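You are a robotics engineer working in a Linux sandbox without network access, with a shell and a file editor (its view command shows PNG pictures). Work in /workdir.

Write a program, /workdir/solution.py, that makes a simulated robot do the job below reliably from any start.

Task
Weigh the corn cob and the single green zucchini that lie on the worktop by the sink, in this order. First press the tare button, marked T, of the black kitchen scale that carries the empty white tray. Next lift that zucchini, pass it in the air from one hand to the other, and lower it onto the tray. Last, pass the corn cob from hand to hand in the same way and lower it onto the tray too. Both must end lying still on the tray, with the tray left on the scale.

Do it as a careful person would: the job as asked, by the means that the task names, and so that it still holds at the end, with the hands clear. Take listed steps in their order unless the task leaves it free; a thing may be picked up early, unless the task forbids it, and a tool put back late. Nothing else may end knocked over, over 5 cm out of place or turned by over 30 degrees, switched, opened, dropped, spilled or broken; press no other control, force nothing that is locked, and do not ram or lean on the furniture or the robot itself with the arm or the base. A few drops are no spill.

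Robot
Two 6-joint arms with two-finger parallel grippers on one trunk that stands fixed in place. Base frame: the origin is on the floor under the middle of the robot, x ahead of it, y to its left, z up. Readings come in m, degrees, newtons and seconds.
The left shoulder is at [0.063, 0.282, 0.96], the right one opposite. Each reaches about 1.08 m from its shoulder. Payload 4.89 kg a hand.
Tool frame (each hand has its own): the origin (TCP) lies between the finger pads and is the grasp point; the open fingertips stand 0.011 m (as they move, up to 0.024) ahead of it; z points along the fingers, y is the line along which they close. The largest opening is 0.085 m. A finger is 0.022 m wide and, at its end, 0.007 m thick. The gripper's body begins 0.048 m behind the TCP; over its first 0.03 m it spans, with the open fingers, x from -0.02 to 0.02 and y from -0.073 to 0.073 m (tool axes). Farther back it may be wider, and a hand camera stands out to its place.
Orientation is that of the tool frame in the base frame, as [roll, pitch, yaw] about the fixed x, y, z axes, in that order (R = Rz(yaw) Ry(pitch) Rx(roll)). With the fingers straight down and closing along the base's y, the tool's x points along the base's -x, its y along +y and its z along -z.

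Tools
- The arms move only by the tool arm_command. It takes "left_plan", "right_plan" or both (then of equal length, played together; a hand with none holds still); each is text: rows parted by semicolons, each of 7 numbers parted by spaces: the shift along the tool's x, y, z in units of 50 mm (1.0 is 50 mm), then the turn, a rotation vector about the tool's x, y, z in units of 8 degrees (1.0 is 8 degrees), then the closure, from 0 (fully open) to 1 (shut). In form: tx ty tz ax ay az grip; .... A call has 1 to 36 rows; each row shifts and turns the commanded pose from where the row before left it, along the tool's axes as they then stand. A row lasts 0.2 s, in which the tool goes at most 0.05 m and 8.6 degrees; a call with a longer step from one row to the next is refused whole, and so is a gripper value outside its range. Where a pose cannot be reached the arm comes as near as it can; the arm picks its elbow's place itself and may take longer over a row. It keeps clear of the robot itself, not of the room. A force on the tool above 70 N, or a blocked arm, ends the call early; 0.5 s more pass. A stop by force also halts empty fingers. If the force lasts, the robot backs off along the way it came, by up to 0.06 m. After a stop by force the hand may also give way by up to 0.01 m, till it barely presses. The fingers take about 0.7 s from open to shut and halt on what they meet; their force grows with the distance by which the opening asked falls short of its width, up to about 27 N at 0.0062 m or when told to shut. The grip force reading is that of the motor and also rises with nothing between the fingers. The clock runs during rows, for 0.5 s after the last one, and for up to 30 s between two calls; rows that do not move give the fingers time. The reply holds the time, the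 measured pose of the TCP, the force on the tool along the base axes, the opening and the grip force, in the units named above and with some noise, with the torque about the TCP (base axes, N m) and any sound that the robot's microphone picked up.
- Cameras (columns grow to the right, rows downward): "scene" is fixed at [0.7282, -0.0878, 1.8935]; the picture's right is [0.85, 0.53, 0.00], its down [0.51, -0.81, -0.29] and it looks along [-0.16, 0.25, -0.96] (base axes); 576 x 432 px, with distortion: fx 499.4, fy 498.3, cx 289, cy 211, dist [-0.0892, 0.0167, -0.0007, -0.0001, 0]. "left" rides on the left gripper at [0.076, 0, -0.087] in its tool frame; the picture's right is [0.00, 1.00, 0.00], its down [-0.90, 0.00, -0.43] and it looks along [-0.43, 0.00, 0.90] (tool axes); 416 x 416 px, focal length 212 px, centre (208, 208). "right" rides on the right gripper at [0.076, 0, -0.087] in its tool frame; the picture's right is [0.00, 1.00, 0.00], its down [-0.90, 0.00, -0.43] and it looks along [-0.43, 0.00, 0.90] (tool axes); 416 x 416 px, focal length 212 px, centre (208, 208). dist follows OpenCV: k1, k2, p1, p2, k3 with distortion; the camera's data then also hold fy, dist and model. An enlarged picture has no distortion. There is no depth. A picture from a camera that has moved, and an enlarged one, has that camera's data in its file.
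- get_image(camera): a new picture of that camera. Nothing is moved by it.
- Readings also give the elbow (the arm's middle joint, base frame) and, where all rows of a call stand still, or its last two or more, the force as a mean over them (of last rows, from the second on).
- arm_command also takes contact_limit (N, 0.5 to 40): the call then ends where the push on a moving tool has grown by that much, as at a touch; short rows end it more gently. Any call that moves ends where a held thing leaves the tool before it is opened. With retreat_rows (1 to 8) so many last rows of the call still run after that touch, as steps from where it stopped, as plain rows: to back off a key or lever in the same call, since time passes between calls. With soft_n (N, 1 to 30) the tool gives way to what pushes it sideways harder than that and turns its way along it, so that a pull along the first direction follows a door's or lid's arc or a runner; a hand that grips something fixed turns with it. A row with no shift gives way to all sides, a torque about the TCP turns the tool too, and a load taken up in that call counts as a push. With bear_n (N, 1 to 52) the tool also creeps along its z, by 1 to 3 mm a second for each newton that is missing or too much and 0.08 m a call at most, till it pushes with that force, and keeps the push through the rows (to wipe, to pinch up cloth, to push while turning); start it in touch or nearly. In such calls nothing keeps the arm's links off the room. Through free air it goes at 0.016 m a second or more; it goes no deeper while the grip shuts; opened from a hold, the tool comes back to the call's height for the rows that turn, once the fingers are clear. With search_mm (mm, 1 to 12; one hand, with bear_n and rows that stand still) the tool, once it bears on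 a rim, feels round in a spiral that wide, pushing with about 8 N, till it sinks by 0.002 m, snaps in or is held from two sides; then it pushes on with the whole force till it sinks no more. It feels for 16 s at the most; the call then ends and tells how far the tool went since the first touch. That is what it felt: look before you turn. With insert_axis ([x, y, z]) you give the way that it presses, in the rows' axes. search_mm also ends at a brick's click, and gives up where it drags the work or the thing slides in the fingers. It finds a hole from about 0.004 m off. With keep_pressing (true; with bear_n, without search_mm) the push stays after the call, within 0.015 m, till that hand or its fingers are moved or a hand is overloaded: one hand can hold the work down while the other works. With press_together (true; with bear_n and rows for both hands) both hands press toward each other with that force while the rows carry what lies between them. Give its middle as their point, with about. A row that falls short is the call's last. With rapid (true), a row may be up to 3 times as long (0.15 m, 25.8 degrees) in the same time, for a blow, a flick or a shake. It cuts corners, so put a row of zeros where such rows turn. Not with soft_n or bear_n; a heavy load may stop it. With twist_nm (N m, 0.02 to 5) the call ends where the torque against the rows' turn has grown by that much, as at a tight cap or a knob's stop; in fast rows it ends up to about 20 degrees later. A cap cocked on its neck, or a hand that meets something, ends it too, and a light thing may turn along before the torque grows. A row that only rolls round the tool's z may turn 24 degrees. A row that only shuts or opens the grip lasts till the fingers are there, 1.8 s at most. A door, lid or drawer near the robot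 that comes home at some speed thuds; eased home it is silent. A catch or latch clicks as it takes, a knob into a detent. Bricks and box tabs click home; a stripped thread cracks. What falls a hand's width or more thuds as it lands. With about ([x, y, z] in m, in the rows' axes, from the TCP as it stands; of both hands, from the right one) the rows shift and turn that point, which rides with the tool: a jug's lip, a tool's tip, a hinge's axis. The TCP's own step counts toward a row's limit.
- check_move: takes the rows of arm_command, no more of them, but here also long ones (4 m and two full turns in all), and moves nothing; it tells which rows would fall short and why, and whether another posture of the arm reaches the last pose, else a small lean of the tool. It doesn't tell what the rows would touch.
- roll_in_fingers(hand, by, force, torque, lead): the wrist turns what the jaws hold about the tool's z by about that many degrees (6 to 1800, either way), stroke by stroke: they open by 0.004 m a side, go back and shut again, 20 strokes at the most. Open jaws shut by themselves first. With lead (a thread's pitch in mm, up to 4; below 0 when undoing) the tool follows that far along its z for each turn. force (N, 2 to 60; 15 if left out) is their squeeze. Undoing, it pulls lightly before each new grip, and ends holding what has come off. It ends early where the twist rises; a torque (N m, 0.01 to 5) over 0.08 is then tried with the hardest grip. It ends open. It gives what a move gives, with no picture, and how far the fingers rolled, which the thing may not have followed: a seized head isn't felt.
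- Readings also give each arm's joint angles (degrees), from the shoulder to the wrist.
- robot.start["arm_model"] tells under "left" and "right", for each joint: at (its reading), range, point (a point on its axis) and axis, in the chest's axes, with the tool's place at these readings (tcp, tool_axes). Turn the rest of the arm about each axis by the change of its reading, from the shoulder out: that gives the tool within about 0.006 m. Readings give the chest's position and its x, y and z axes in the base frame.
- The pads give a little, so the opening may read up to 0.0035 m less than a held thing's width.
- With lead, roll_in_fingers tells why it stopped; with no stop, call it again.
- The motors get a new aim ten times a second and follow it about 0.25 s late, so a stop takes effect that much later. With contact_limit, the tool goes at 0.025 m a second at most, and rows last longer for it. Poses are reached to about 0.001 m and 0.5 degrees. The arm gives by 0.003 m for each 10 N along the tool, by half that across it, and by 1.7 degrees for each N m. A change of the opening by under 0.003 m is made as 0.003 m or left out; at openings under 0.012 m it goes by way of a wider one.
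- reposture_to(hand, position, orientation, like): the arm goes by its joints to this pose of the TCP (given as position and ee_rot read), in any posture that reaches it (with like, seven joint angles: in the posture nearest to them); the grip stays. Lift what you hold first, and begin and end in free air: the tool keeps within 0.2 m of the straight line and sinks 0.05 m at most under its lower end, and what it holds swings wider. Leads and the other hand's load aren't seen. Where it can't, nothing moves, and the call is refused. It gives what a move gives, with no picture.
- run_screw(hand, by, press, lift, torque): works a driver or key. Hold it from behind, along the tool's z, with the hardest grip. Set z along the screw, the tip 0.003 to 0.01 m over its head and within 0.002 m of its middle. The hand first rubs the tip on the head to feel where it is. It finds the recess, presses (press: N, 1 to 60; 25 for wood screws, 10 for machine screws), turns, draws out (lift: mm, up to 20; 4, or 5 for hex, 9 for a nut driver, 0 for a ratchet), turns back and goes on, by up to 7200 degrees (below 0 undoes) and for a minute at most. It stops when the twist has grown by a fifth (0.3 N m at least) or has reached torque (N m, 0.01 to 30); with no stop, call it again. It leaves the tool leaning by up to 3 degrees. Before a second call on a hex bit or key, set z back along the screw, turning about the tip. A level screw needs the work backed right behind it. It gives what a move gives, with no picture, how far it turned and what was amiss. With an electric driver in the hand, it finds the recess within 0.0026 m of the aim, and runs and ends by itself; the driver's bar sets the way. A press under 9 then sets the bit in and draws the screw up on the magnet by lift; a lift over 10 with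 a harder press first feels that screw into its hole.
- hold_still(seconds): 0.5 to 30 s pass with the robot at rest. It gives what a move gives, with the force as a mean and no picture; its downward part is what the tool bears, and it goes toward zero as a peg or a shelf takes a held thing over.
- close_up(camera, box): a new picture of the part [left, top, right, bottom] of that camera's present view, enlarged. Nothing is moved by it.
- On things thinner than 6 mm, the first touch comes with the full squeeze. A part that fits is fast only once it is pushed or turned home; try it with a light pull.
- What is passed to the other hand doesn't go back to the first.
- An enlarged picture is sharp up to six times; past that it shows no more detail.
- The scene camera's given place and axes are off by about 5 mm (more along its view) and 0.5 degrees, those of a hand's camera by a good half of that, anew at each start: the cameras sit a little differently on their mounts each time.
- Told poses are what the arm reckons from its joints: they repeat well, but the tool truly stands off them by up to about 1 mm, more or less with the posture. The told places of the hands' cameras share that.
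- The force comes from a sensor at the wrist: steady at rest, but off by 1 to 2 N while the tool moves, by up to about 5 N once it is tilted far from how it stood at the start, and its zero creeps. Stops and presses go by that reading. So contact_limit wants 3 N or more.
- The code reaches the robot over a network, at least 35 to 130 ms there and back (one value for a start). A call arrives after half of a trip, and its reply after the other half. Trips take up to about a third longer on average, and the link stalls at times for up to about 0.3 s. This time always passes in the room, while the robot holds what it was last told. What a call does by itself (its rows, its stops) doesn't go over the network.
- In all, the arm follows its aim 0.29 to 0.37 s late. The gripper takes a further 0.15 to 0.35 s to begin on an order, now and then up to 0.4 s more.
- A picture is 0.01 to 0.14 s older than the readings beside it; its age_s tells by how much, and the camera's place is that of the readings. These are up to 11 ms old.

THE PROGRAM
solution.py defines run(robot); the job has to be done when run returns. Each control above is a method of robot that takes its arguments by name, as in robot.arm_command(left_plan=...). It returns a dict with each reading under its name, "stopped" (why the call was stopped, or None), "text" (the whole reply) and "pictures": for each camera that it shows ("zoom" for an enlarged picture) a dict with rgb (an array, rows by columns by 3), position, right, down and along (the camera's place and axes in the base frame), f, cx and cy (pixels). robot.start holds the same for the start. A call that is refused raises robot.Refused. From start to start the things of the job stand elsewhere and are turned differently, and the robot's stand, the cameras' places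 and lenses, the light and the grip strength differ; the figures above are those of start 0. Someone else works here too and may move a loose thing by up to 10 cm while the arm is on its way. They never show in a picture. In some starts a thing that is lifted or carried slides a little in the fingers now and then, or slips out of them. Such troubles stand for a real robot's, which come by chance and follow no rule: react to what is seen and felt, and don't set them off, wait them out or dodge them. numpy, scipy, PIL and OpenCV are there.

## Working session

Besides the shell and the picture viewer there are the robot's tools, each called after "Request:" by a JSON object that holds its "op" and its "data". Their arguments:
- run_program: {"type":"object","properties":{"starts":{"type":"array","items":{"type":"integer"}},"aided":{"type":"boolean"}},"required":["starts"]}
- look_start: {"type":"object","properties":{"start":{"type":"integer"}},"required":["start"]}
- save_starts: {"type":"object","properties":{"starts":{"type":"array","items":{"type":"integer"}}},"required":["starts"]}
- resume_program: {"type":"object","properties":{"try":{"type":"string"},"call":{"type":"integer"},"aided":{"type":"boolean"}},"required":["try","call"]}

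Start 0 reads:
time: 0.0
left_position: [0.4761, 0.2964, 1.2073]
left_ee_rot: [-180.0, -0.1, 180.0]
left_wrist_force: [0.0, 0.0, 0.0]
left_ft_torque: [0.0, 0.0, 0.0]
left_finger_gap: 0.0851
left_grip_force: 0.0
left_joint angles: [-1.4, -9.8, 0.0, 89.4, 79.5, 90.0, -1.4]
left_elbow: [-0.0119, 0.4109, 1.379]
right_position: [0.4477, -0.1555, 1.2155]
right_ee_rot: [-180.0, 0.1, -179.9]
right_wrist_force: [0.0, 0.0, 0.0]
right_ft_torque: [0.0, 0.0, 0.0]
right_finger_gap: 0.0851
right_grip_force: 0.0
right_joint angles: [17.7, -4.8, 0.0, 83.9, 79.2, 90.0, 17.7]
right_elbow: [0.0241, -0.4238, 1.384]
chest position: [-0.0002, 0.0, 0.9599]
chest axes: [[1.0, 0.0, 0.0], [0.0, 1.0, 0.0], [0.0, 0.0, 1.0]]
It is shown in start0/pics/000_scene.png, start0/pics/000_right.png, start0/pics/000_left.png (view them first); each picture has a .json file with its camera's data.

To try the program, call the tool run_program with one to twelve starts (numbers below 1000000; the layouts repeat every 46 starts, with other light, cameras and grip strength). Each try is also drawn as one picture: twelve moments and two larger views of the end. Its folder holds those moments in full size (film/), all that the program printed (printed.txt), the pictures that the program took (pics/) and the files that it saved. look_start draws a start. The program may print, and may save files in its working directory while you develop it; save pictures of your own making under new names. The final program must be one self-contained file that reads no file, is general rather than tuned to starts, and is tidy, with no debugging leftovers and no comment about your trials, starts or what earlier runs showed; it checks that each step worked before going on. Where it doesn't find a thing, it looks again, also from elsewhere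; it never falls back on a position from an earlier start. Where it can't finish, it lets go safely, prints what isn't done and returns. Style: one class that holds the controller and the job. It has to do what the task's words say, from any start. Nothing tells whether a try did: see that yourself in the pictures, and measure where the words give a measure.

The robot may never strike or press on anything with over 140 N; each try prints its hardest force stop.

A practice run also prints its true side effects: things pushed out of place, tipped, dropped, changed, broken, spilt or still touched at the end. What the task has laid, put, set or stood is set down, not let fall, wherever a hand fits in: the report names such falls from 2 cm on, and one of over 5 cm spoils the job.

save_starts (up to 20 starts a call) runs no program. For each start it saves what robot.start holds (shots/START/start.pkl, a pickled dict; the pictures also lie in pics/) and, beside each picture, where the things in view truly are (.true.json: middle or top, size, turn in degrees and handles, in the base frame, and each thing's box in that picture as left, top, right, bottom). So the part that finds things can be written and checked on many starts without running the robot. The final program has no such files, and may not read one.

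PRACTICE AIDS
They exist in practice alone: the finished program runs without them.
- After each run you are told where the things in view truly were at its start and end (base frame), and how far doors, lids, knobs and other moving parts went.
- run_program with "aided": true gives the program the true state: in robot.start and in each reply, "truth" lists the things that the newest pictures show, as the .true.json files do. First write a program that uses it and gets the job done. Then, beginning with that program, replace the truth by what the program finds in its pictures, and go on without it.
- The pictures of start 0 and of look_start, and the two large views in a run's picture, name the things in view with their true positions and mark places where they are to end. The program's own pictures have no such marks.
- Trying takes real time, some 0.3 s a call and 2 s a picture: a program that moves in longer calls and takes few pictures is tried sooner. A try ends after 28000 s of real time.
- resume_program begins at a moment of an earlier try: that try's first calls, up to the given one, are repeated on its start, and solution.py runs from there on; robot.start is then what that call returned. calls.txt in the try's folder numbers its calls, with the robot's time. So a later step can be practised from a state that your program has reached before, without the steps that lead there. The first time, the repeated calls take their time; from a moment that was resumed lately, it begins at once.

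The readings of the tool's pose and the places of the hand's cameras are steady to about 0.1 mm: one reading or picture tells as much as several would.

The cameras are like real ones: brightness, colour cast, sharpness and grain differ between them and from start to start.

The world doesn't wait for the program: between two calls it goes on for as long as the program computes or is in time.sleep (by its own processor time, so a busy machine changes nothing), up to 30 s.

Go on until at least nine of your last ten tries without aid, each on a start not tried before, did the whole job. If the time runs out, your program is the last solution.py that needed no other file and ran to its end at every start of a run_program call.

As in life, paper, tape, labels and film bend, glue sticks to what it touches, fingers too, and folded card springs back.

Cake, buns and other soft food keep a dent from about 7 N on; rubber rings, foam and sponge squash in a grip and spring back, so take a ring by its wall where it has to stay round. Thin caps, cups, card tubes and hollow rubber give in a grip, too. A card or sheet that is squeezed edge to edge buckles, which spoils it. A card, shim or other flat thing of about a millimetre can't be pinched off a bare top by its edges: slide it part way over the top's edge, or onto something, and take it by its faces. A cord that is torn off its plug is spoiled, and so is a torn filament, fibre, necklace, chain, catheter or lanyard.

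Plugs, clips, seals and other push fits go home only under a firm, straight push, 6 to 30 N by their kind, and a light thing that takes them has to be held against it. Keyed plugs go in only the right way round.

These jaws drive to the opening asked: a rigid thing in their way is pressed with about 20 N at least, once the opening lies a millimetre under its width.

```bash
cd /workdir; ls -laR . | head -50; cat start0/pics/*.json; nproc; free -g; python3 -c "import sys, numpy, scipy, cv2, PIL; print(sys.version, numpy.__version__, scipy.__version__, cv2.__version__, PIL.__version__)"; pip list 2>/dev/null
```

```text
.:
total 16
drwxr-xr-x  4 agent agent 4096 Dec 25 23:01 .
drwxr-xr-x 22 root  root  4096 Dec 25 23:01 ..
drwxr-xr-x  2 agent agent 4096 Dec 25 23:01 pics
drwxr-xr-x  3 agent agent 4096 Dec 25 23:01 start0

./pics:
total 8
drwxr-xr-x 2 agent agent 4096 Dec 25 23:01 .
drwxr-xr-x 4 agent agent 4096 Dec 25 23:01 ..

./start0:
total 12
drwxr-xr-x 3 agent agent 4096 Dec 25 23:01 .
drwxr-xr-x 4 agent agent 4096 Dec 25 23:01 ..
drwxr-xr-x 2 agent agent 4096 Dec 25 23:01 pics

./start0/pics:
total 796
drwxr-xr-x 2 agent agent   4096 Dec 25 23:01 .
drwxr-xr-x 3 agent agent   4096 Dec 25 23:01 ..
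-rw-r--r-- 1 agent agent    195 Jan  1  1970 000_left.json
-rw-r--r-- 1 agent agent 261880 Jan  1  1970 000_left.png
-rw-r--r-- 1 agent agent    196 Jan  1  1970 000_right.json
-rw-r--r-- 1 agent agent 210240 Jan  1  1970 000_right.png
-rw-r--r-- 1 agent agent    276 Jan  1  1970 000_scene.json
-rw-r--r-- 1 agent agent 319335 Jan  1  1970 000_scene.png
{"position": [0.3994, 0.2962, 1.2954], "right": [0.0008, 1.0, 0.0014], "down": [0.9036, -0.0013, 0.4285], "along": [0.4285, 0.0009, -0.9036], "f": 212.5, "cx": 208.0, "cy": 208.0, "age_s": 0.039}{"position": [0.3705, -0.1559, 1.3016], "right": [0.0004, 1.0, 0.0019], "down": [0.9025, -0.0011, 0.4306], "along": [0.4306, 0.0016, -0.9025], "f": 212.5, "cx": 208.0, "cy": 208.0, "age_s": 0.052}{"position": [0.7282, -0.0878, 1.8935], "right": [0.8461, 0.533, 0.0], "down": [0.5099, -0.8095, -0.291], "along": [-0.1551, 0.2462, -0.9567], "f": 499.4, "cx": 289.0, "cy": 211.0, "fy": 498.3, "dist": [-0.0892, 0.0167, -0.0007, -0.0001, 0], "model": "radial", "age_s": 0.105}2
               total        used        free      shared  buff/cache   available
Mem:               3           0           3           0           0           3
Swap:              0           0           0
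3.13.15 (main, Aug  5 2026, 12:25:43) [GCC 15.3.0] 2.3.5 1.16.1 4.12.0 12.3.0
```

View /workdir/start0/pics/000_scene.png

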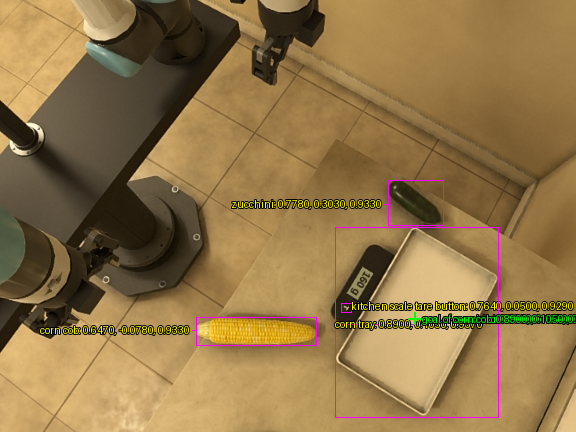

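View /workdir/start0/pics/000_right.png

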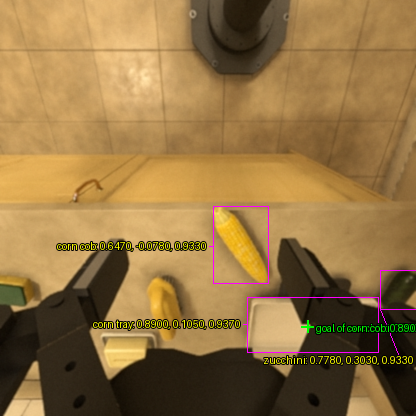

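View /workdir/start0/pics/000_left.png

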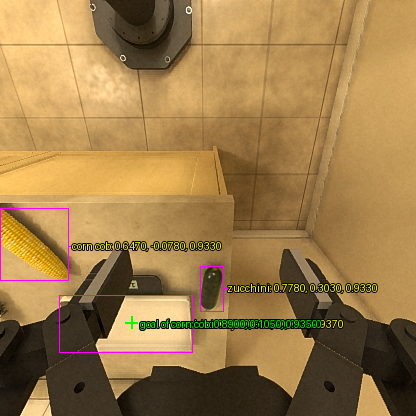

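Request:
{"op": "save_starts", "data": {"starts": [0,1,2,3,4,5,6,7,8,9,10,11,12,13,14,15,16,17,18,19]}}

```text
shots/0: start.pkl, pics/000_scene.true.json, pics/000_right.true.json, pics/000_left.true.json
shots/1: start.pkl, pics/000_scene.true.json, pics/000_right.true.json, pics/000_left.true.json
shots/2: start.pkl, pics/000_scene.true.json, pics/000_right.true.json, pics/000_left.true.json
shots/3: start.pkl, pics/000_scene.true.json, pics/000_right.true.json, pics/000_left.true.json
shots/4: start.pkl, pics/000_scene.true.json, pics/000_right.true.json, pics/000_left.true.json
shots/5: start.pkl, pics/000_scene.true.json, pics/000_right.true.json, pics/000_left.true.json
shots/6: start.pkl, pics/000_scene.true.json, pics/000_right.true.json, pics/000_left.true.json
shots/7: start.pkl, pics/000_scene.true.json, pics/000_right.true.json, pics/000_left.true.json
shots/8: start.pkl, pics/000_scene.true.json, pics/000_right.true.json, pics/000_left.true.json
shots/9: start.pkl, pics/000_scene.true.json, pics/000_right.true.json, pics/000_left.true.json
shots/10: start.pkl, pics/000_scene.true.json, pics/000_right.true.json, pics/000_left.true.json
shots/11: start.pkl, pics/000_scene.true.json, pics/000_right.true.json, pics/000_left.true.json
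shots/12: start.pkl, pics/000_scene.true.json, pics/000_right.true.json, pics/000_left.true.json
shots/13: start.pkl, pics/000_scene.true.json, pics/000_right.true.json, pics/000_left.true.json
shots/14: start.pkl, pics/000_scene.true.json, pics/000_right.true.json, pics/000_left.true.json
shots/15: start.pkl, pics/000_scene.true.json, pics/000_right.true.json, pics/000_left.true.json
shots/16: start.pkl, pics/000_scene.true.json, pics/000_right.true.json, pics/000_left.true.json
shots/17: start.pkl, pics/000_scene.true.json, pics/000_right.true.json, pics/000_left.true.json
shots/18: start.pkl, pics/000_scene.true.json, pics/000_right.true.json, pics/000_left.true.json
shots/19: start.pkl, pics/000_scene.true.json, pics/000_right.true.json, pics/000_left.true.json
```

```bash
cd /workdir; ls -R shots/0 pics | head -30; cat shots/0/pics/*.true.json; python3 -c "
import pickle
d=pickle.load(open('shots/0/start.pkl','rb'))
for k,v in d.items():
    if k=='pictures':
        for c,p in v.items(): print(c,{a:(b.shape if hasattr(b,'shape') else b) for a,b in p.items()})
    else: print(k,':',v)
"
```

```text
pics:

shots/0:
pics
start.pkl

shots/0/pics:
000_left.json
000_left.png
000_left.true.json
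000_right.json
000_right.png
000_right.true.json
000_scene.json
000_scene.png
000_scene.true.json
{"time_s": 0.0, "things": [{"name": "kitchen scale tare button", "centre": [0.764, 0.05, 0.929], "handles": [[0.764, 0.05, 0.931]], "moves": "slides", "axis": [0.0, 0.0, -1.0], "now": -0.0, "shut_open": [0.0, 0.002]}, {"name": "zucchini", "centre": [0.778, 0.303, 0.933], "size": [0.131, 0.045, 0.045], "yaw": -8.0, "tilt": 0, "foot_top_z": [0.91, 0.955], "box": [200, 266, 223, 311]}, {"name": "corn tray", "centre": [0.89, 0.105, 0.937], "size": [0.3, 0.19, 0.018], "yaw": -90.0, "tilt": 0, "foot_top_z": [0.928, 0.946], "box": [59, 295, 192, 352]}, {"name": "corn cob", "centre": [0.647, -0.078, 0.933], "size": [0.224, 0.048, 0.048], "yaw": 31.0, "tilt": 2, "foot_top_z": [0.905, 0.961], "box": [0, 208, 68, 280]}]}{"time_s": 0.0, "things": [{"name": "kitchen scale tare button", "centre": [0.764, 0.05, 0.929], "handles": [[0.764, 0.05, 0.931]], "moves": "slides", "axis": [0.0, 0.0, -1.0], "now": -0.0, "shut_open": [0.0, 0.002]}, {"name": "zucchini", "centre": [0.778, 0.303, 0.933], "size": [0.131, 0.045, 0.045], "yaw": -8.0, "tilt": 0, "foot_top_z": [0.91, 0.955], "box": [380, 270, 416, 309]}, {"name": "corn tray", "centre": [0.89, 0.105, 0.937], "size": [0.3, 0.19, 0.018], "yaw": -90.0, "tilt": 0, "foot_top_z": [0.928, 0.946], "box": [247, 297, 378, 352]}, {"name": "corn cob", "centre": [0.647, -0.078, 0.933], "size": [0.224, 0.048, 0.048], "yaw": 31.0, "tilt": 2, "foot_top_z": [0.905, 0.961], "box": [213, 206, 268, 283]}]}{"time_s": 0.0, "things": [{"name": "kitchen scale tare button", "centre": [0.764, 0.05, 0.929], "handles": [[0.764, 0.05, 0.931]], "moves": "slides", "axis": [0.0, 0.0, -1.0], "now": -0.0, "shut_open": [0.0, 0.002], "box": [341, 303, 351, 312]}, {"name": "zucchini",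 "centre": [0.778, 0.303, 0.933], "size": [0.131, 0.045, 0.045], "yaw": -8.0, "tilt": 0, "foot_top_z": [0.91, 0.955], "box": [388, 180, 443, 225]}, {"name": "corn tray", "centre": [0.89, 0.105, 0.937], "size": [0.3, 0.19, 0.018], "yaw": -90.0, "tilt": 0, "foot_top_z": [0.928, 0.946], "box": [335, 227, 498, 417]}, {"name": "corn cob", "centre": [0.647, -0.078, 0.933], "size": [0.224, 0.048, 0.048], "yaw": 31.0, "tilt": 2, "foot_top_z": [0.905, 0.961], "box": [196, 317, 316, 345]}]}stopped : None
text : time: 0.0
left_position: [0.4761, 0.2964, 1.2073]
left_ee_rot: [-180.0, -0.1, 180.0]
left_wrist_force: [0.0, 0.0, 0.0]
left_ft_torque: [0.0, 0.0, 0.0]
left_finger_gap: 0.0851
left_grip_force: 0.0
left_joint angles: [-1.4, -9.8, 0.0, 89.4, 79.5, 90.0, -1.4]
left_elbow: [-0.0119, 0.4109, 1.379]
right_position: [0.4477, -0.1555, 1.2155]
right_ee_rot: [-180.0, 0.1, -179.9]
right_wrist_force: [0.0, 0.0, 0.0]
right_ft_torque: [0.0, 0.0, 0.0]
right_finger_gap: 0.0851
right_grip_force: 0.0
right_joint angles: [17.7, -4.8, 0.0, 83.9, 79.2, 90.0, 17.7]
right_elbow: [0.0241, -0.4238, 1.384]
chest position: [-0.0002, 0.0, 0.9599]
chest axes: [[1.0, 0.0, 0.0], [0.0, 1.0, 0.0], [0.0, 0.0, 1.0]]
time : 0.0
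left_position : [0.4761, 0.2964, 1.2073]
left_ee_rot : [-180.0, -0.1, 180.0]
left_wrist_force : [0.0, 0.0, 0.0]
left_ft_torque : [0.0, 0.0, 0.0]
left_finger_gap : 0.0851
left_grip_force : 0.0
left_joint angles : [-1.4, -9.8, 0.0, 89.4, 79.5, 90.0, -1.4]
left_elbow : [-0.0119, 0.4109, 1.379]
right_position : [0.4477, -0.1555, 1.2155]
right_ee_rot : [-180.0, 0.1, -179.9]
right_wrist_force : [0.0, 0.0, 0.0]
right_ft_torque : [0.0, 0.0, 0.0]
right_finger_gap : 0.0851
right_grip_force : 0.0
right_joint angles : [17.7, -4.8, 0.0, 83.9, 79.2, 90.0, 17.7]
right_elbow : [0.0241, -0.4238, 1.384]
chest position : [-0.0002, 0.0, 0.9599]
chest axes : [[1.0, 0.0, 0.0], [0.0, 1.0, 0.0], [0.0, 0.0, 1.0]]
scene {'position': (3,), 'right': (3,), 'down': (3,), 'along': (3,), 'f': 499.4, 'cx': 289.0, 'cy': 211.0, 'fy': 498.3, 'dist': (5,), 'model': 'radial', 'age_s': 0.105, 'rgb': (432, 576, 3)}
right {'position': (3,), 'right': (3,), 'down': (3,), 'along': (3,), 'f': 212.5, 'cx': 208.0, 'cy': 208.0, 'age_s': 0.052, 'rgb': (416, 416, 3)}
left {'position': (3,), 'right': (3,), 'down': (3,), 'along': (3,), 'f': 212.5, 'cx': 208.0, 'cy': 208.0, 'age_s': 0.039, 'rgb': (416, 416, 3)}
arm_model : {'left': {'at': [-1.43, -9.82, 0.0, 89.43, 79.53, 89.99, -1.42], 'range': [[-170.0, 170.0], [-95.0, 112.0], [0.0, 0.0], [2.0, 164.0], [-66.0, 273.0], [-170.0, 170.0], [-175.0, 175.0]], 'point': [[0.06, 0.42, 0.0], [0.0635, 0.282, 0.0], [0.0635, 0.282, 0.0], [-0.0123, 0.4112, 0.4188], [0.3732, 0.4208, 0.4894], [0.3764, 0.2939, 0.4894], [0.4762, 0.2963, 0.3893]], 'axis': [[0.0, 0.0, -1.0], [-0.025, 0.9997, 0.0], [0.0, 0.0, 0.0], [-0.025, 0.9997, 0.0], [0.025, -0.9997, 0.0], [0.9997, 0.025, -0.0015], [0.0015, 0.0002, 1.0]], 'slides': [False, False, False, False, False, False, False], 'tcp': [0.476, 0.2963,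 0.2473], 'tool_axes': [[-1.0, -0.0002, 0.0015], [-0.0002, 1.0, -0.0002], [-0.0015, -0.0002, -1.0]]}, 'right': {'at': [17.72, -4.79, 0.0, 83.94, 79.21, 90.01, 17.67], 'range': [[-170.0, 170.0], [-95.0, 112.0], [0.0, 0.0], [2.0, 164.0], [-66.0, 273.0], [-170.0, 170.0], [-175.0, 175.0]], 'point': [[0.06, -0.42, 0.0], [0.018, -0.2885, 0.0], [0.018, -0.2885, 0.0], [0.0241, -0.4241, 0.4235], [0.3908, -0.307, 0.4973], [0.3521, -0.186, 0.4973], [0.4475, -0.1555, 0.3974]], 'axis': [[0.0, 0.0, 1.0], [-0.3044, 0.9525, 0.0], [0.0, 0.0, 0.0], [-0.3044, 0.9525, 0.0], [0.3044, -0.9525, 0.0], [-0.9525, -0.3044, -0.0011], [0.0011, 0.0002, -1.0]], 'slides': [False, False, False, False, False, False, False], 'tcp': [0.4476, -0.1555, 0.2553], 'tool_axes': [[-1.0, -0.0009, -0.0011], [-0.0009, 1.0, 0.0002], [0.0011, 0.0002, -1.0]]}}
```

Request:
{"op": "save_starts", "data": {"starts": [20,21,22,23,24,25,26,27,28,29]}}

```text
shots/20: start.pkl, pics/000_scene.true.json, pics/000_right.true.json, pics/000_left.true.json
shots/21: start.pkl, pics/000_scene.true.json, pics/000_right.true.json, pics/000_left.true.json
shots/22: start.pkl, pics/000_scene.true.json, pics/000_right.true.json, pics/000_left.true.json
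shots/23: start.pkl, pics/000_scene.true.json, pics/000_right.true.json, pics/000_left.true.json
shots/24: start.pkl, pics/000_scene.true.json, pics/000_right.true.json, pics/000_left.true.json
shots/25: start.pkl, pics/000_scene.true.json, pics/000_right.true.json, pics/000_left.true.json
shots/26: start.pkl, pics/000_scene.true.json, pics/000_right.true.json, pics/000_left.true.json
shots/27: start.pkl, pics/000_scene.true.json, pics/000_right.true.json, pics/000_left.true.json
shots/28: start.pkl, pics/000_scene.true.json, pics/000_right.true.json, pics/000_left.true.json
shots/29: start.pkl, pics/000_scene.true.json, pics/000_right.true.json, pics/000_left.true.json
```

```bash
cd /workdir; mkdir -p tmp; cat > sheet.py <<'E'
import pickle,sys,numpy as np,cv2
def load(s): return pickle.load(open(f'shots/{s}/start.pkl','rb'))
if __name__=='__main__':
  for g in range(0,20,4):
    rows=[]
    for s in range(g,g+4):
        d=load(s)['pictures']
        ims=[d['scene']['rgb'][:432], np.pad(d['left']['rgb'],((0,16),(0,0),(0,0))), np.pad(d['right']['rgb'],((0,16),(0,0),(0,0)))]
        r=np.hstack(ims).copy(); cv2.putText(r,str(s),(5,25),0,0.9,(255,0,0),2); rows.append(r)
    cv2.imwrite(f'tmp/sheet{g}.png',np.vstack(rows)[...,::-1])
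E
python3 sheet.py; python3 - <<'E'
import json,pickle,glob
for s in range(20):
    d=pickle.load(open(f'/workdir/shots/{s}/start.pkl','rb'))
    T={}
    for c in ['scene','left','right']:
        for t in json.load(open(f'/workdir/shots/{s}/pics/000_{c}.true.json'))['things']:
            T.setdefault(t['name'],t)
    print(s,'L',d['left_position'],'R',d['right_position'],'chest',d['chest position'], 'cam',d['pictures']['scene']['position'])
    for k,t in T.items(): print('    ',k,t['centre'],t.get('size'),t.get('yaw'),t.get('tilt'),t.get('foot_top_z'))
E
```

```text
0 L [0.4761, 0.2964, 1.2073] R [0.4477, -0.1555, 1.2155] chest [-0.0002, 0.0, 0.9599] cam [ 0.7282 -0.0878  1.8935]
     kitchen scale tare button [0.764, 0.05, 0.929] None None None None
     zucchini [0.778, 0.303, 0.933] [0.131, 0.045, 0.045] -8.0 0 [0.91, 0.955]
     corn tray [0.89, 0.105, 0.937] [0.3, 0.19, 0.018] -90.0 0 [0.928, 0.946]
     corn cob [0.647, -0.078, 0.933] [0.224, 0.048, 0.048] 31.0 2 [0.905, 0.961]
1 L [0.5, 0.2544, 1.2166] R [0.5075, -0.2381, 1.1973] chest [0.0001, -0.0003, 0.96] cam [0.8851 0.0389 1.9814]
     kitchen scale tare button [0.834, -0.025, 0.929] None None None None
     zucchini [1.001, 0.349, 0.933] [0.131, 0.045, 0.045] -144.0 0 [0.91, 0.955]
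     corn tray [0.96, 0.03, 0.937] [0.3, 0.19, 0.018] -90.0 0 [0.928, 0.946]
     corn cob [0.931, -0.18, 0.933] [0.224, 0.048, 0.048] 180.0 2 [0.905, 0.961]
2 L [0.482, 0.2864, 1.202] R [0.4683, -0.0735, 1.1348] chest [-0.0001, 0.0001, 0.9601] cam [0.8765 0.1054 1.9175]
     kitchen scale tare button [0.764, 0.114, 0.929] None None None None
     zucchini [0.694, 0.354, 0.933] [0.131, 0.045, 0.045] -148.0 0 [0.91, 0.955]
     corn tray [0.89, 0.169, 0.937] [0.3, 0.19, 0.018] -90.0 0 [0.928, 0.946]
     corn cob [0.661, -0.065, 0.933] [0.224, 0.048, 0.048] 177.0 2 [0.905, 0.961]
     scrubbing brush [0.803, -0.19, 0.952] [0.163, 0.063, 0.084] -170.0 0 [0.91, 0.994]
3 L [0.4572, 0.1257, 1.188] R [0.506, -0.2397, 1.2109] chest [-0.0, -0.0, 0.9601] cam [1.0388 0.0547 1.9483]
     kitchen scale tare button [0.888, -0.075, 0.929] None None None None
     zucchini [0.936, 0.241, 0.933] [0.131, 0.045, 0.045] -113.0 0 [0.91, 0.955]
     corn tray [1.014, -0.02, 0.937] [0.3, 0.19, 0.018] -90.0 0 [0.928, 0.946]
     corn cob [1.052, -0.3, 0.933] [0.224, 0.048, 0.048] -89.0 2 [0.905, 0.961]
4 L [0.5242, 0.1974, 1.1894] R [0.4392, -0.1796, 1.2241] chest [0.0001, 0.0001, 0.96] cam [0.7605 0.1606 1.9591]
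     kitchen scale tare button [0.664, -0.025, 0.929] None None None None
     zucchini [0.924, 0.324, 0.933] [0.131, 0.045, 0.045] -120.0 0 [0.91, 0.955]
     corn tray [0.79, 0.03, 0.937] [0.3, 0.19, 0.018] -90.0 0 [0.928, 0.946]
     corn cob [0.971, -0.122, 0.933] [0.224, 0.048, 0.048] -109.0 2 [0.905, 0.961]
     kitchen scale [0.75, 0.03, 0.919] [0.17, 0.22, 0.018] -90.0 0 [0.91, 0.928]
     scrubbing brush [0.703, -0.329, 0.952] [0.163, 0.063, 0.084] -170.0 0 [0.91, 0.994]
5 L [0.507, 0.2387, 1.2065] R [0.4456, -0.1628, 1.2101] chest [0.0001, 0.0, 0.96] cam [ 0.9358 -0.2654  1.9237]
     kitchen scale tare button [0.873, -0.075, 0.929] None None None None
     zucchini [1.105, 0.266, 0.933] [0.131, 0.045, 0.045] 53.0 0 [0.91, 0.955]
     corn tray [0.999, -0.02, 0.937] [0.3, 0.19, 0.018] -90.0 0 [0.928, 0.946]
     corn cob [0.76, -0.158, 0.933] [0.224, 0.048, 0.048] -1.0 2 [0.905, 0.961]
6 L [0.5291, 0.3179, 1.1916] R [0.5375, -0.1588, 1.1417] chest [-0.0001, -0.0001, 0.9599] cam [0.9213 0.0247 1.9617]
     kitchen scale tare button [0.764, 0.021, 0.929] None None None None
     zucchini [1.055, 0.185, 0.933] [0.131, 0.045, 0.045] -90.0 0 [0.91, 0.955]
     corn tray [0.89, 0.076, 0.937] [0.3, 0.19, 0.018] -90.0 0 [0.928, 0.946]
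     corn cob [1.068, -0.168, 0.933] [0.224, 0.048, 0.048] 169.0 2 [0.905, 0.961]
     scrubbing brush [0.803, -0.283, 0.952] [0.163, 0.063, 0.084] -170.0 0 [0.91, 0.994]
     kitchen scale [0.85, 0.076, 0.919] [0.17, 0.22, 0.018] -90.0 0 [0.91, 0.928]
7 L [0.504, 0.2451, 1.2148] R [0.5061, -0.2414, 1.1925] chest [0.0002, -0.0002, 0.9601] cam [0.803  0.2756 1.8386]
     kitchen scale tare button [0.682, -0.075, 0.929] None None None None
     zucchini [0.806, 0.211, 0.933] [0.131, 0.045, 0.045] -103.0 0 [0.91, 0.955]
     corn tray [0.808, -0.02, 0.937] [0.3, 0.19, 0.018] -90.0 0 [0.928, 0.946]
     corn cob [0.679, -0.264, 0.933] [0.224, 0.048, 0.048] -174.0 2 [0.905, 0.961]
     scrubbing brush [0.721, -0.38, 0.952] [0.163, 0.063, 0.084] -170.0 0 [0.91, 0.994]
     kitchen scale [0.768, -0.02, 0.919] [0.17, 0.22, 0.018] -90.0 0 [0.91, 0.928]
8 L [0.5498, 0.2982, 1.1364] R [0.4621, -0.1074, 1.1814] chest [0.0, -0.0001, 0.9598] cam [0.7851 0.0912 1.8989]
     kitchen scale tare button [0.764, 0.021, 0.929] None None None None
     zucchini [0.795, 0.344, 0.933] [0.131, 0.045, 0.045] 56.0 0 [0.91, 0.955]
     corn tray [0.89, 0.076, 0.937] [0.3, 0.19, 0.018] -90.0 0 [0.928, 0.946]
     corn cob [0.785, -0.123, 0.933] [0.224, 0.048, 0.048] -178.0 2 [0.905, 0.961]
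     kitchen scale [0.85, 0.076, 0.919] [0.17, 0.22, 0.018] -90.0 0 [0.91, 0.928]
9 L [0.4891, 0.2733, 1.1457] R [0.4525, -0.1426, 1.216] chest [-0.0001, 0.0002, 0.9599] cam [0.9855 0.1166 1.9088]
     kitchen scale tare button [0.764, 0.065, 0.929] None None None None
     zucchini [0.775, 0.412, 0.933] [0.131, 0.045, 0.045] 27.0 0 [0.91, 0.955]
     corn tray [0.89, 0.12, 0.937] [0.3, 0.19, 0.018] -90.0 0 [0.928, 0.946]
     corn cob [0.823, -0.116, 0.933] [0.224, 0.048, 0.048] 13.0 2 [0.905, 0.961]
10 L [0.5197, 0.21, 1.2041] R [0.5704, -0.3552, 1.1789] chest [-0.0, 0.0001, 0.96] cam [ 0.8322 -0.1792  1.9216]
     kitchen scale tare button [0.65, -0.125, 0.929] None None None None
     zucchini [0.817, 0.157, 0.933] [0.131, 0.045, 0.045] 152.0 0 [0.91, 0.955]
     corn tray [0.776, -0.07, 0.937] [0.3, 0.19, 0.018] -90.0 0 [0.928, 0.946]
     corn cob [0.954, -0.335, 0.933] [0.224, 0.048, 0.048] 30.0 2 [0.905, 0.961]
     scrubbing brush [0.689, -0.429, 0.952] [0.163, 0.063, 0.084] -170.0 0 [0.91, 0.994]
     kitchen scale [0.736, -0.07, 0.919] [0.17, 0.22, 0.018] -90.0 0 [0.91, 0.928]
     sponge [0.77, -0.63, 0.926] None None None None
     dish soap block [0.886, -0.55, 0.935] [0.115, 0.08, 0.042] -90.0 0 [0.914, 0.956]
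11 L [0.3857, 0.0459, 1.195] R [0.5005, -0.3665, 1.1519] chest [-0.0001, 0.0001, 0.9601] cam [ 0.908  -0.1329  1.9749]
     kitchen scale tare button [0.764, -0.174, 0.929] None None None None
     zucchini [0.665, 0.011, 0.933] [0.131, 0.045, 0.045] 121.0 0 [0.91, 0.955]
     corn tray [0.89, -0.119, 0.937] [0.3, 0.19, 0.018] -90.0 0 [0.928, 0.946]
     corn cob [1.023, -0.384, 0.933] [0.224, 0.048, 0.048] -133.0 2 [0.905, 0.961]
     scrubbing brush [0.803, -0.478, 0.952] [0.163, 0.063, 0.084] -170.0 0 [0.91, 0.994]
     sponge [0.77, -0.63, 0.926] None None None None
12 L [0.4537, 0.1371, 1.1981] R [0.4406, -0.1778, 1.2333] chest [-0.0, -0.0002, 0.9601] cam [ 0.9715 -0.1671  1.8343]
     kitchen scale tare button [0.764, -0.099, 0.929] None None None None
     zucchini [0.745, 0.19, 0.933] [0.131, 0.045, 0.045] -179.0 0 [0.91, 0.955]
     corn tray [0.89, -0.044, 0.937] [0.3, 0.19, 0.018] -90.0 0 [0.928, 0.946]
     corn cob [0.822, -0.263, 0.933] [0.224, 0.048, 0.048] -12.0 2 [0.905, 0.961]
13 L [0.527, 0.1897, 1.1413] R [0.5121, -0.3204, 1.1547] chest [-0.0002, -0.0002, 0.9599] cam [0.9987 0.1678 1.9068]
     kitchen scale tare button [0.778, -0.125, 0.929] None None None None
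     zucchini [0.972, 0.225, 0.933] [0.131, 0.045, 0.045] -128.0 0 [0.91, 0.955]
     corn tray [0.904, -0.07, 0.937] [0.3, 0.19, 0.018] -90.0 0 [0.928, 0.946]
     corn cob [0.959, -0.293, 0.933] [0.224, 0.048, 0.048] 172.0 2 [0.905, 0.961]
     scrubbing brush [0.817, -0.429, 0.952] [0.163, 0.063, 0.084] -170.0 0 [0.91, 0.994]
14 L [0.4494, 0.1513, 1.2046] R [0.5185, -0.2959, 1.1656] chest [0.0002, 0.0, 0.96] cam [0.8282 0.0214 1.9685]
     kitchen scale tare button [0.73, -0.125, 0.929] None None None None
     zucchini [0.97, 0.24, 0.933] [0.131, 0.045, 0.045] 164.0 0 [0.91, 0.955]
     corn tray [0.856, -0.07, 0.937] [0.3, 0.19, 0.018] -90.0 0 [0.928, 0.946]
     corn cob [0.771, -0.266, 0.933] [0.224, 0.048, 0.048] 175.0 2 [0.905, 0.961]
     scrubbing brush [0.769, -0.429, 0.952] [0.163, 0.063, 0.084] -170.0 0 [0.91, 0.994]
     kitchen scale [0.816, -0.07, 0.919] [0.17, 0.22, 0.018] -90.0 0 [0.91, 0.928]
15 L [0.4718, 0.3028, 1.1916] R [0.4582, -0.123, 1.189] chest [-0.0, 0.0001, 0.9601] cam [0.7668 0.2252 1.9688]
     kitchen scale tare button [0.764, 0.093, 0.929] None None None None
     zucchini [0.964, 0.398, 0.933] [0.131, 0.045, 0.045] -38.0 0 [0.91, 0.955]
     corn tray [0.89, 0.148, 0.937] [0.3, 0.19, 0.018] -90.0 0 [0.928, 0.946]
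     corn cob [0.808, -0.081, 0.933] [0.224, 0.048, 0.048] 162.0 2 [0.905, 0.961]
     scrubbing brush [0.803, -0.211, 0.952] [0.163, 0.063, 0.084] -170.0 0 [0.91, 0.994]
16 L [0.5288, 0.1863, 1.1437] R [0.4417, -0.1728, 1.2272] chest [-0.0001, -0.0002, 0.96] cam [ 0.9673 -0.2101  1.9526]
     kitchen scale tare button [0.764, -0.113, 0.929] None None None None
     zucchini [0.997, 0.232, 0.933] [0.131, 0.045, 0.045] 67.0 0 [0.91, 0.955]
     corn tray [0.89, -0.058, 0.937] [0.3, 0.19, 0.018] -90.0 0 [0.928, 0.946]
     corn cob [0.923, -0.304, 0.933] [0.224, 0.048, 0.048] -11.0 2 [0.905, 0.961]
17 L [0.5743, 0.2264, 1.1753] R [0.4507, -0.1487, 1.2082] chest [0.0002, 0.0, 0.9598] cam [1.0111 0.0557 1.8842]
     kitchen scale tare button [0.806, -0.025, 0.929] None None None None
     zucchini [0.728, 0.224, 0.933] [0.131, 0.045, 0.045] 30.0 0 [0.91, 0.955]
     corn tray [0.932, 0.03, 0.937] [0.3, 0.19, 0.018] -90.0 0 [0.928, 0.946]
     corn cob [0.927, -0.24, 0.933] [0.224, 0.048, 0.048] 0.0 2 [0.905, 0.961]
18 L [0.4934, 0.2664, 1.201] R [0.3719, -0.1109, 1.2425] chest [-0.0001, 0.0001, 0.9599] cam [0.8644 0.3115 1.9091]
     kitchen scale tare button [0.764, 0.06, 0.929] None None None None
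     zucchini [0.646, 0.339, 0.933] [0.131, 0.045, 0.045] -28.0 0 [0.91, 0.955]
     corn tray [0.89, 0.115, 0.937] [0.3, 0.19, 0.018] -90.0 0 [0.928, 0.946]
     corn cob [0.666, -0.106, 0.933] [0.224, 0.048, 0.048] -9.0 2 [0.905, 0.961]
19 L [0.5769, 0.3224, 1.1627] R [0.452, -0.1433, 1.2322] chest [-0.0001, 0.0002, 0.96] cam [0.8536 0.3649 1.9428]
     kitchen scale tare button [0.764, 0.098, 0.929] None None None None
     zucchini [0.847, 0.372, 0.933] [0.131, 0.045, 0.045] 180.0 0 [0.91, 0.955]
     corn tray [0.89, 0.153, 0.937] [0.3, 0.19, 0.018] -90.0 0 [0.928, 0.946]
     corn cob [1.029, -0.104, 0.933] [0.224, 0.048, 0.048] 32.0 2 [0.905, 0.961]
     kitchen scale [0.85, 0.153, 0.919] [0.17, 0.22, 0.018] -90.0 0 [0.91, 0.928]
```

View /workdir/tmp/sheet0.png

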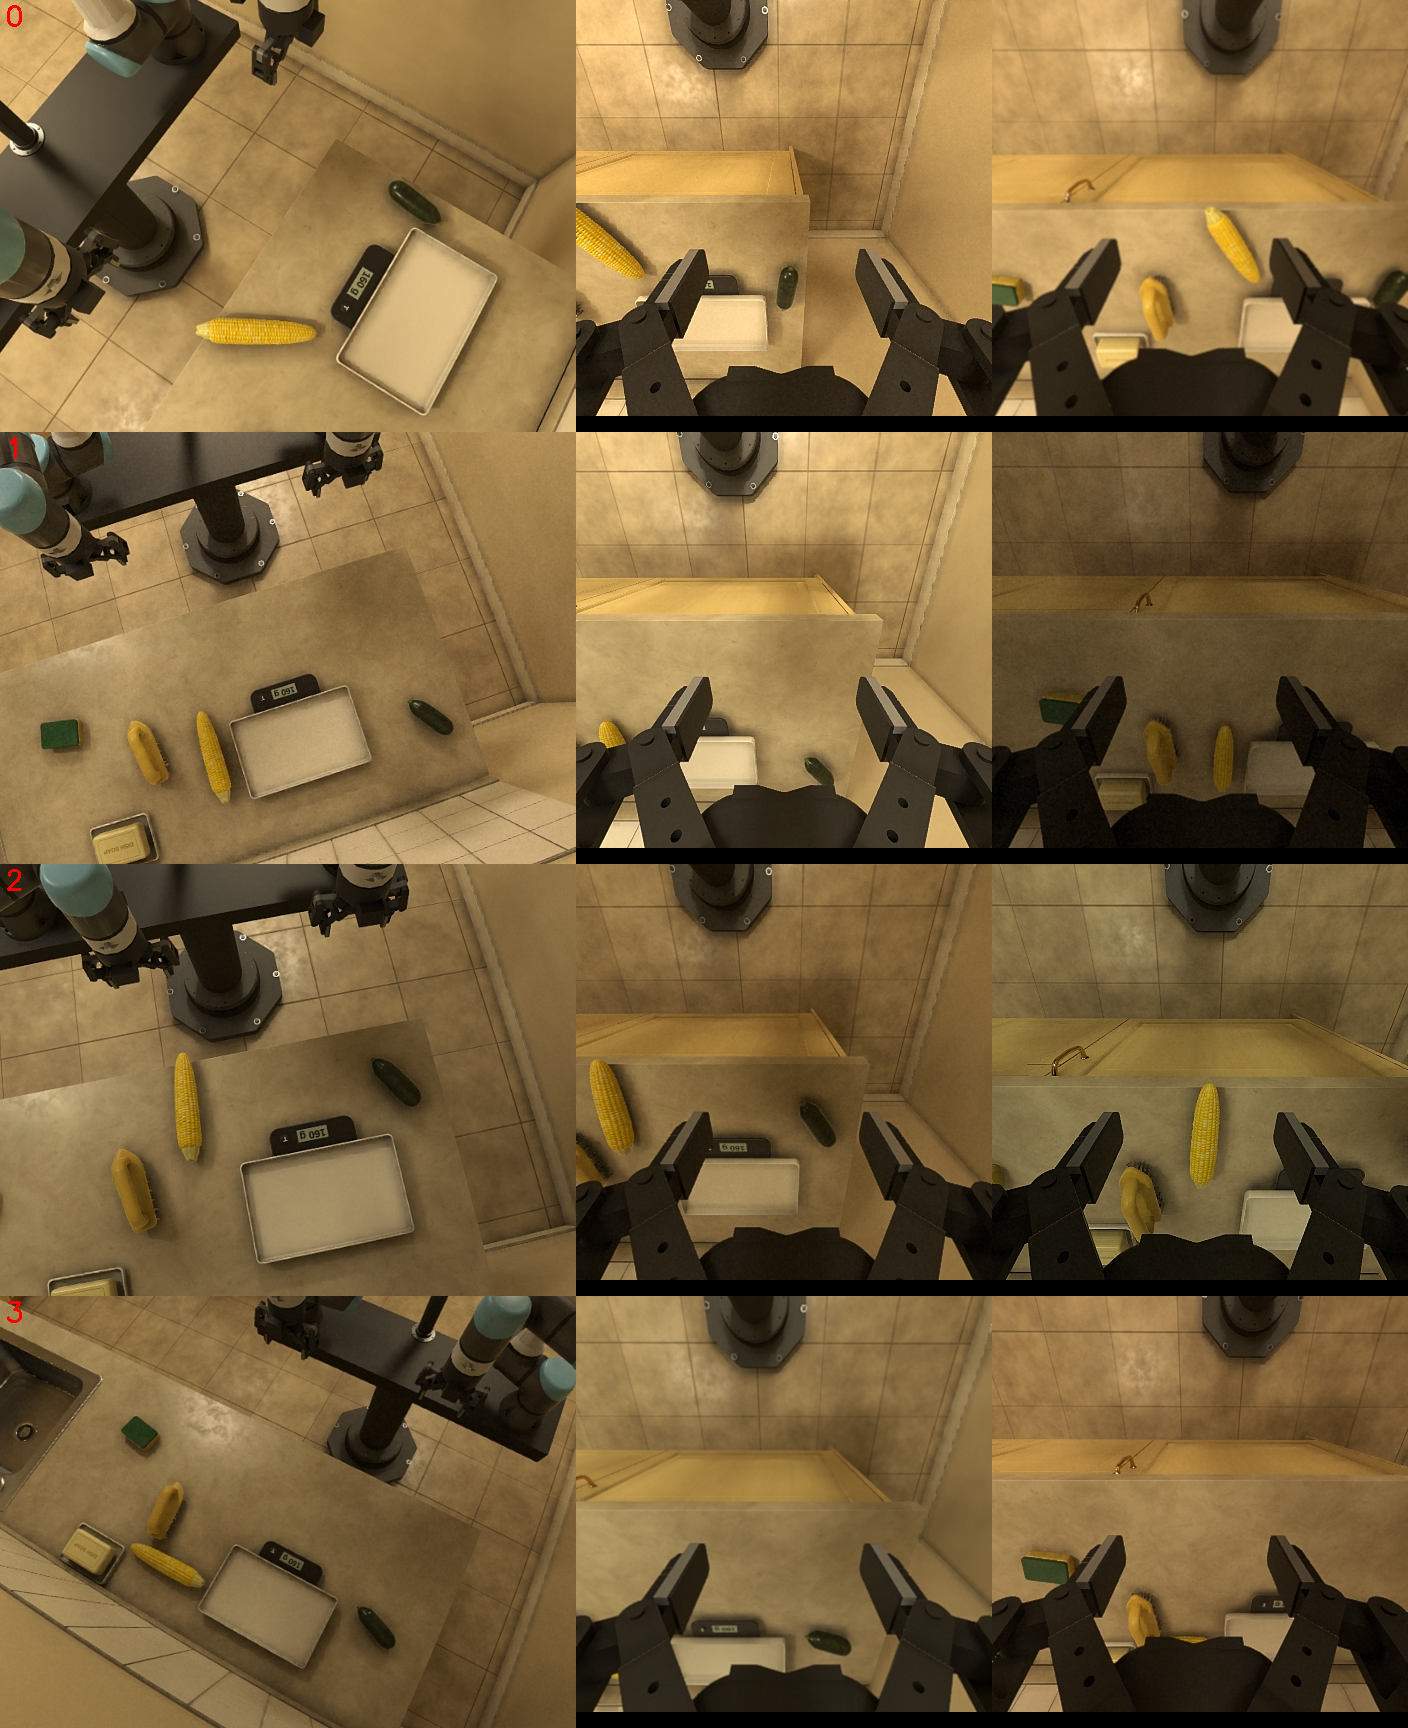

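View /workdir/tmp/sheet4.png

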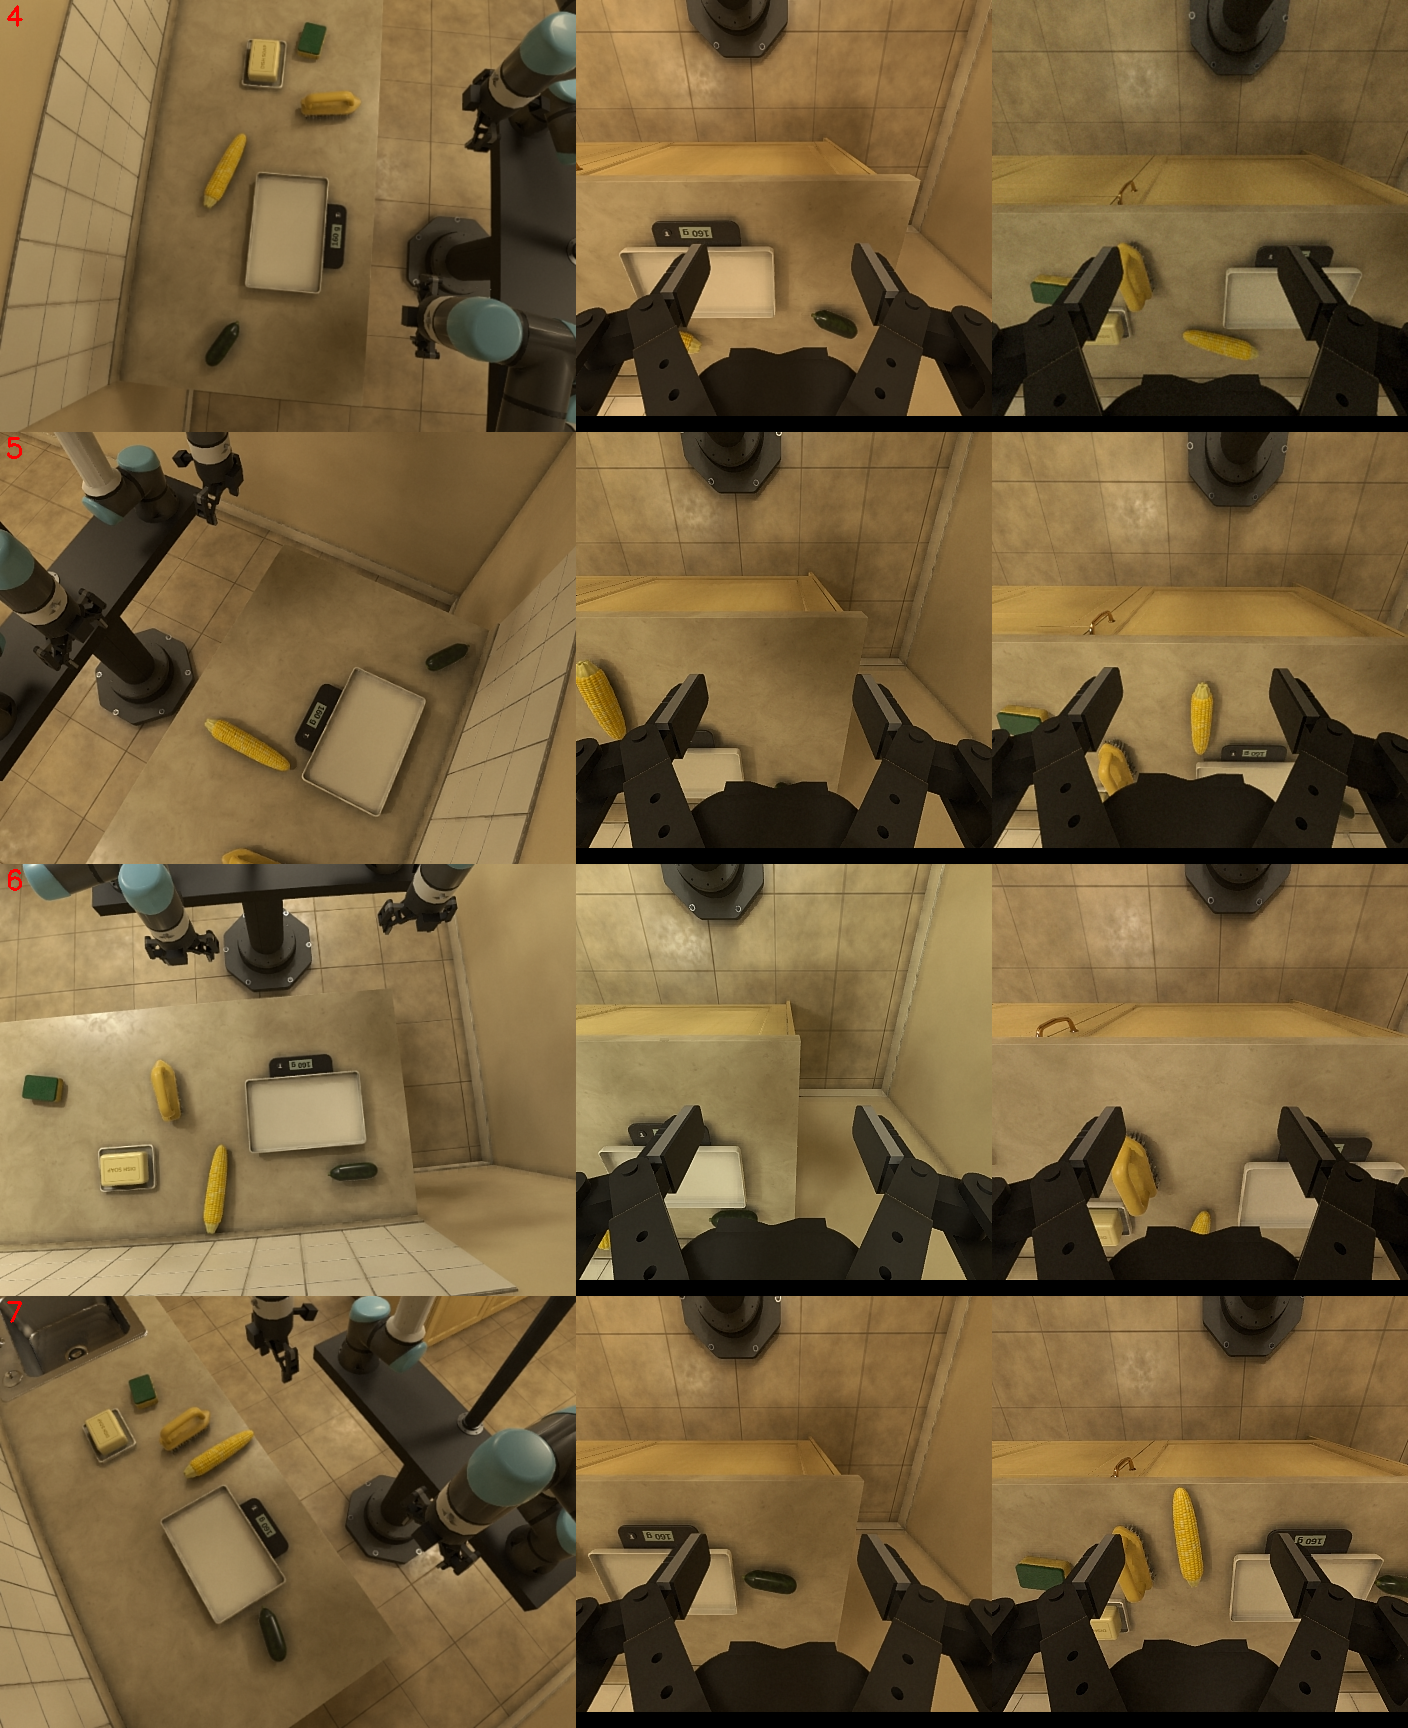

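```bash
cd /workdir; cat > geo.py <<'E'
import pickle,json,numpy as np,cv2
def load(s): return pickle.load(open(f'/workdir/shots/{s}/start.pkl','rb'))
def truth(s):
    T={}
    for c in ['scene','left','right']:
        for t in json.load(open(f'/workdir/shots/{s}/pics/000_{c}.true.json'))['things']:
            T.setdefault(t['name'],t)
    return T
def proj(p,P):
    P=np.asarray(P,float)
    d=P-np.array(p['position'])
    z=d@np.array(p['along']); x=d@np.array(p['right'])/z; y=d@np.array(p['down'])/z
    if 'dist' in p and p['dist'] is not None:
        k1,k2,p1,p2,k3=p['dist']; r2=x*x+y*y; k=1+k1*r2+k2*r2**2+k3*r2**3
        x,y=x*k+2*p1*x*y+p2*(r2+2*x*x), y*k+p1*(r2+2*y*y)+2*p2*x*y
    return np.stack([p['f']*x+p['cx'],p.get('fy',p['f'])*y+p['cy']],-1)
def ortho(p,z,x0,x1,y0,y1,res):
    xs=np.arange(x1,x0,-res); ys=np.arange(y1,y0,-res)
    X,Y=np.meshgrid(xs,ys,indexing='ij')
    uv=proj(p,np.stack([X,Y,np.full_like(X,z)],-1)).astype(np.float32)
    return cv2.remap(p['rgb'],uv[...,0],uv[...,1],cv2.INTER_LINEAR)
E
python3 - <<'E'
from geo import *
ims=[]
for s in range(30):
    p=load(s)['pictures']['scene']
    o=ortho(p,0.93,0.5,1.3,-0.7,0.6,0.004).copy()
    cv2.putText(o,str(s),(5,20),0,0.6,(255,0,0),2); ims.append(o)
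cv2.imwrite('tmp/ortho.png',np.vstack([np.hstack(ims[i:i+5]) for i in range(0,30,5)])[...,::-1])
for s in range(20,30):
    print(s,[(k[:9],t['centre'][:2],t.get('yaw')) for k,t in truth(s).items()])
E
```

```text
20 [('kitchen s', [0.842, -0.075], None), ('zucchini', [1.001, 0.185], 14.0), ('corn tray', [0.968, -0.02], -90.0), ('corn cob', [0.769, -0.207], 89.0)]
21 [('kitchen s', [0.733, -0.075], None), ('zucchini', [0.973, 0.303], 14.0), ('corn tray', [0.859, -0.02], -90.0), ('corn cob', [0.857, -0.233], 8.0), ('scrubbing', [0.772, -0.38], -170.0)]
22 [('kitchen s', [0.764, -0.116], None), ('zucchini', [0.656, 0.235], -80.0), ('corn tray', [0.89, -0.061], -90.0), ('corn cob', [0.664, -0.217], -165.0), ('scrubbing', [0.803, -0.421], -170.0), ('sponge', [0.77, -0.58], None)]
23 [('kitchen s', [0.764, 0.158], None), ('zucchini', [0.678, 0.392], -117.0), ('corn tray', [0.89, 0.213], -90.0), ('corn cob', [0.782, -0.019], -156.0), ('scrubbing', [0.803, -0.147], -170.0)]
24 [('kitchen s', [0.721, -0.125], None), ('zucchini', [0.692, 0.142], -79.0), ('corn tray', [0.847, -0.07], -90.0), ('corn cob', [0.628, -0.139], 97.0), ('scrubbing', [0.76, -0.43], -170.0), ('sponge', [0.77, -0.63], None), ('kitchen s', [0.807, -0.07], -90.0)]
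25 [('kitchen s', [0.764, -0.022], None), ('zucchini', [0.634, 0.271], -139.0), ('corn tray', [0.89, 0.033], -90.0), ('corn cob', [0.91, -0.163], 179.0)]
26 [('kitchen s', [0.849, -0.025], None), ('zucchini', [0.793, 0.215], -90.0), ('corn tray', [0.975, 0.03], -90.0), ('corn cob', [0.888, -0.202], -167.0), ('scrubbing', [0.888, -0.329], -170.0)]
27 [('kitchen s', [0.814, 0.027], None), ('zucchini', [1.075, 0.332], -175.0), ('corn tray', [0.94, 0.082], -90.0), ('corn cob', [0.932, -0.173], 179.0), ('scrubbing', [0.853, -0.278], -170.0)]
28 [('kitchen s', [0.873, -0.075], None), ('zucchini', [0.803, 0.125], 166.0), ('corn tray', [0.999, -0.02], -90.0), ('corn cob', [0.831, -0.25], -177.0)]
29 [('kitchen s', [0.764, -0.178], None), ('zucchini', [0.785, 0.189], -129.0), ('corn tray', [0.89, -0.123], -90.0), ('corn cob', [0.817, -0.336], -173.0), ('scrubbing', [0.803, -0.483], -170.0), ('sponge', [0.77, -0.63], None)]
```

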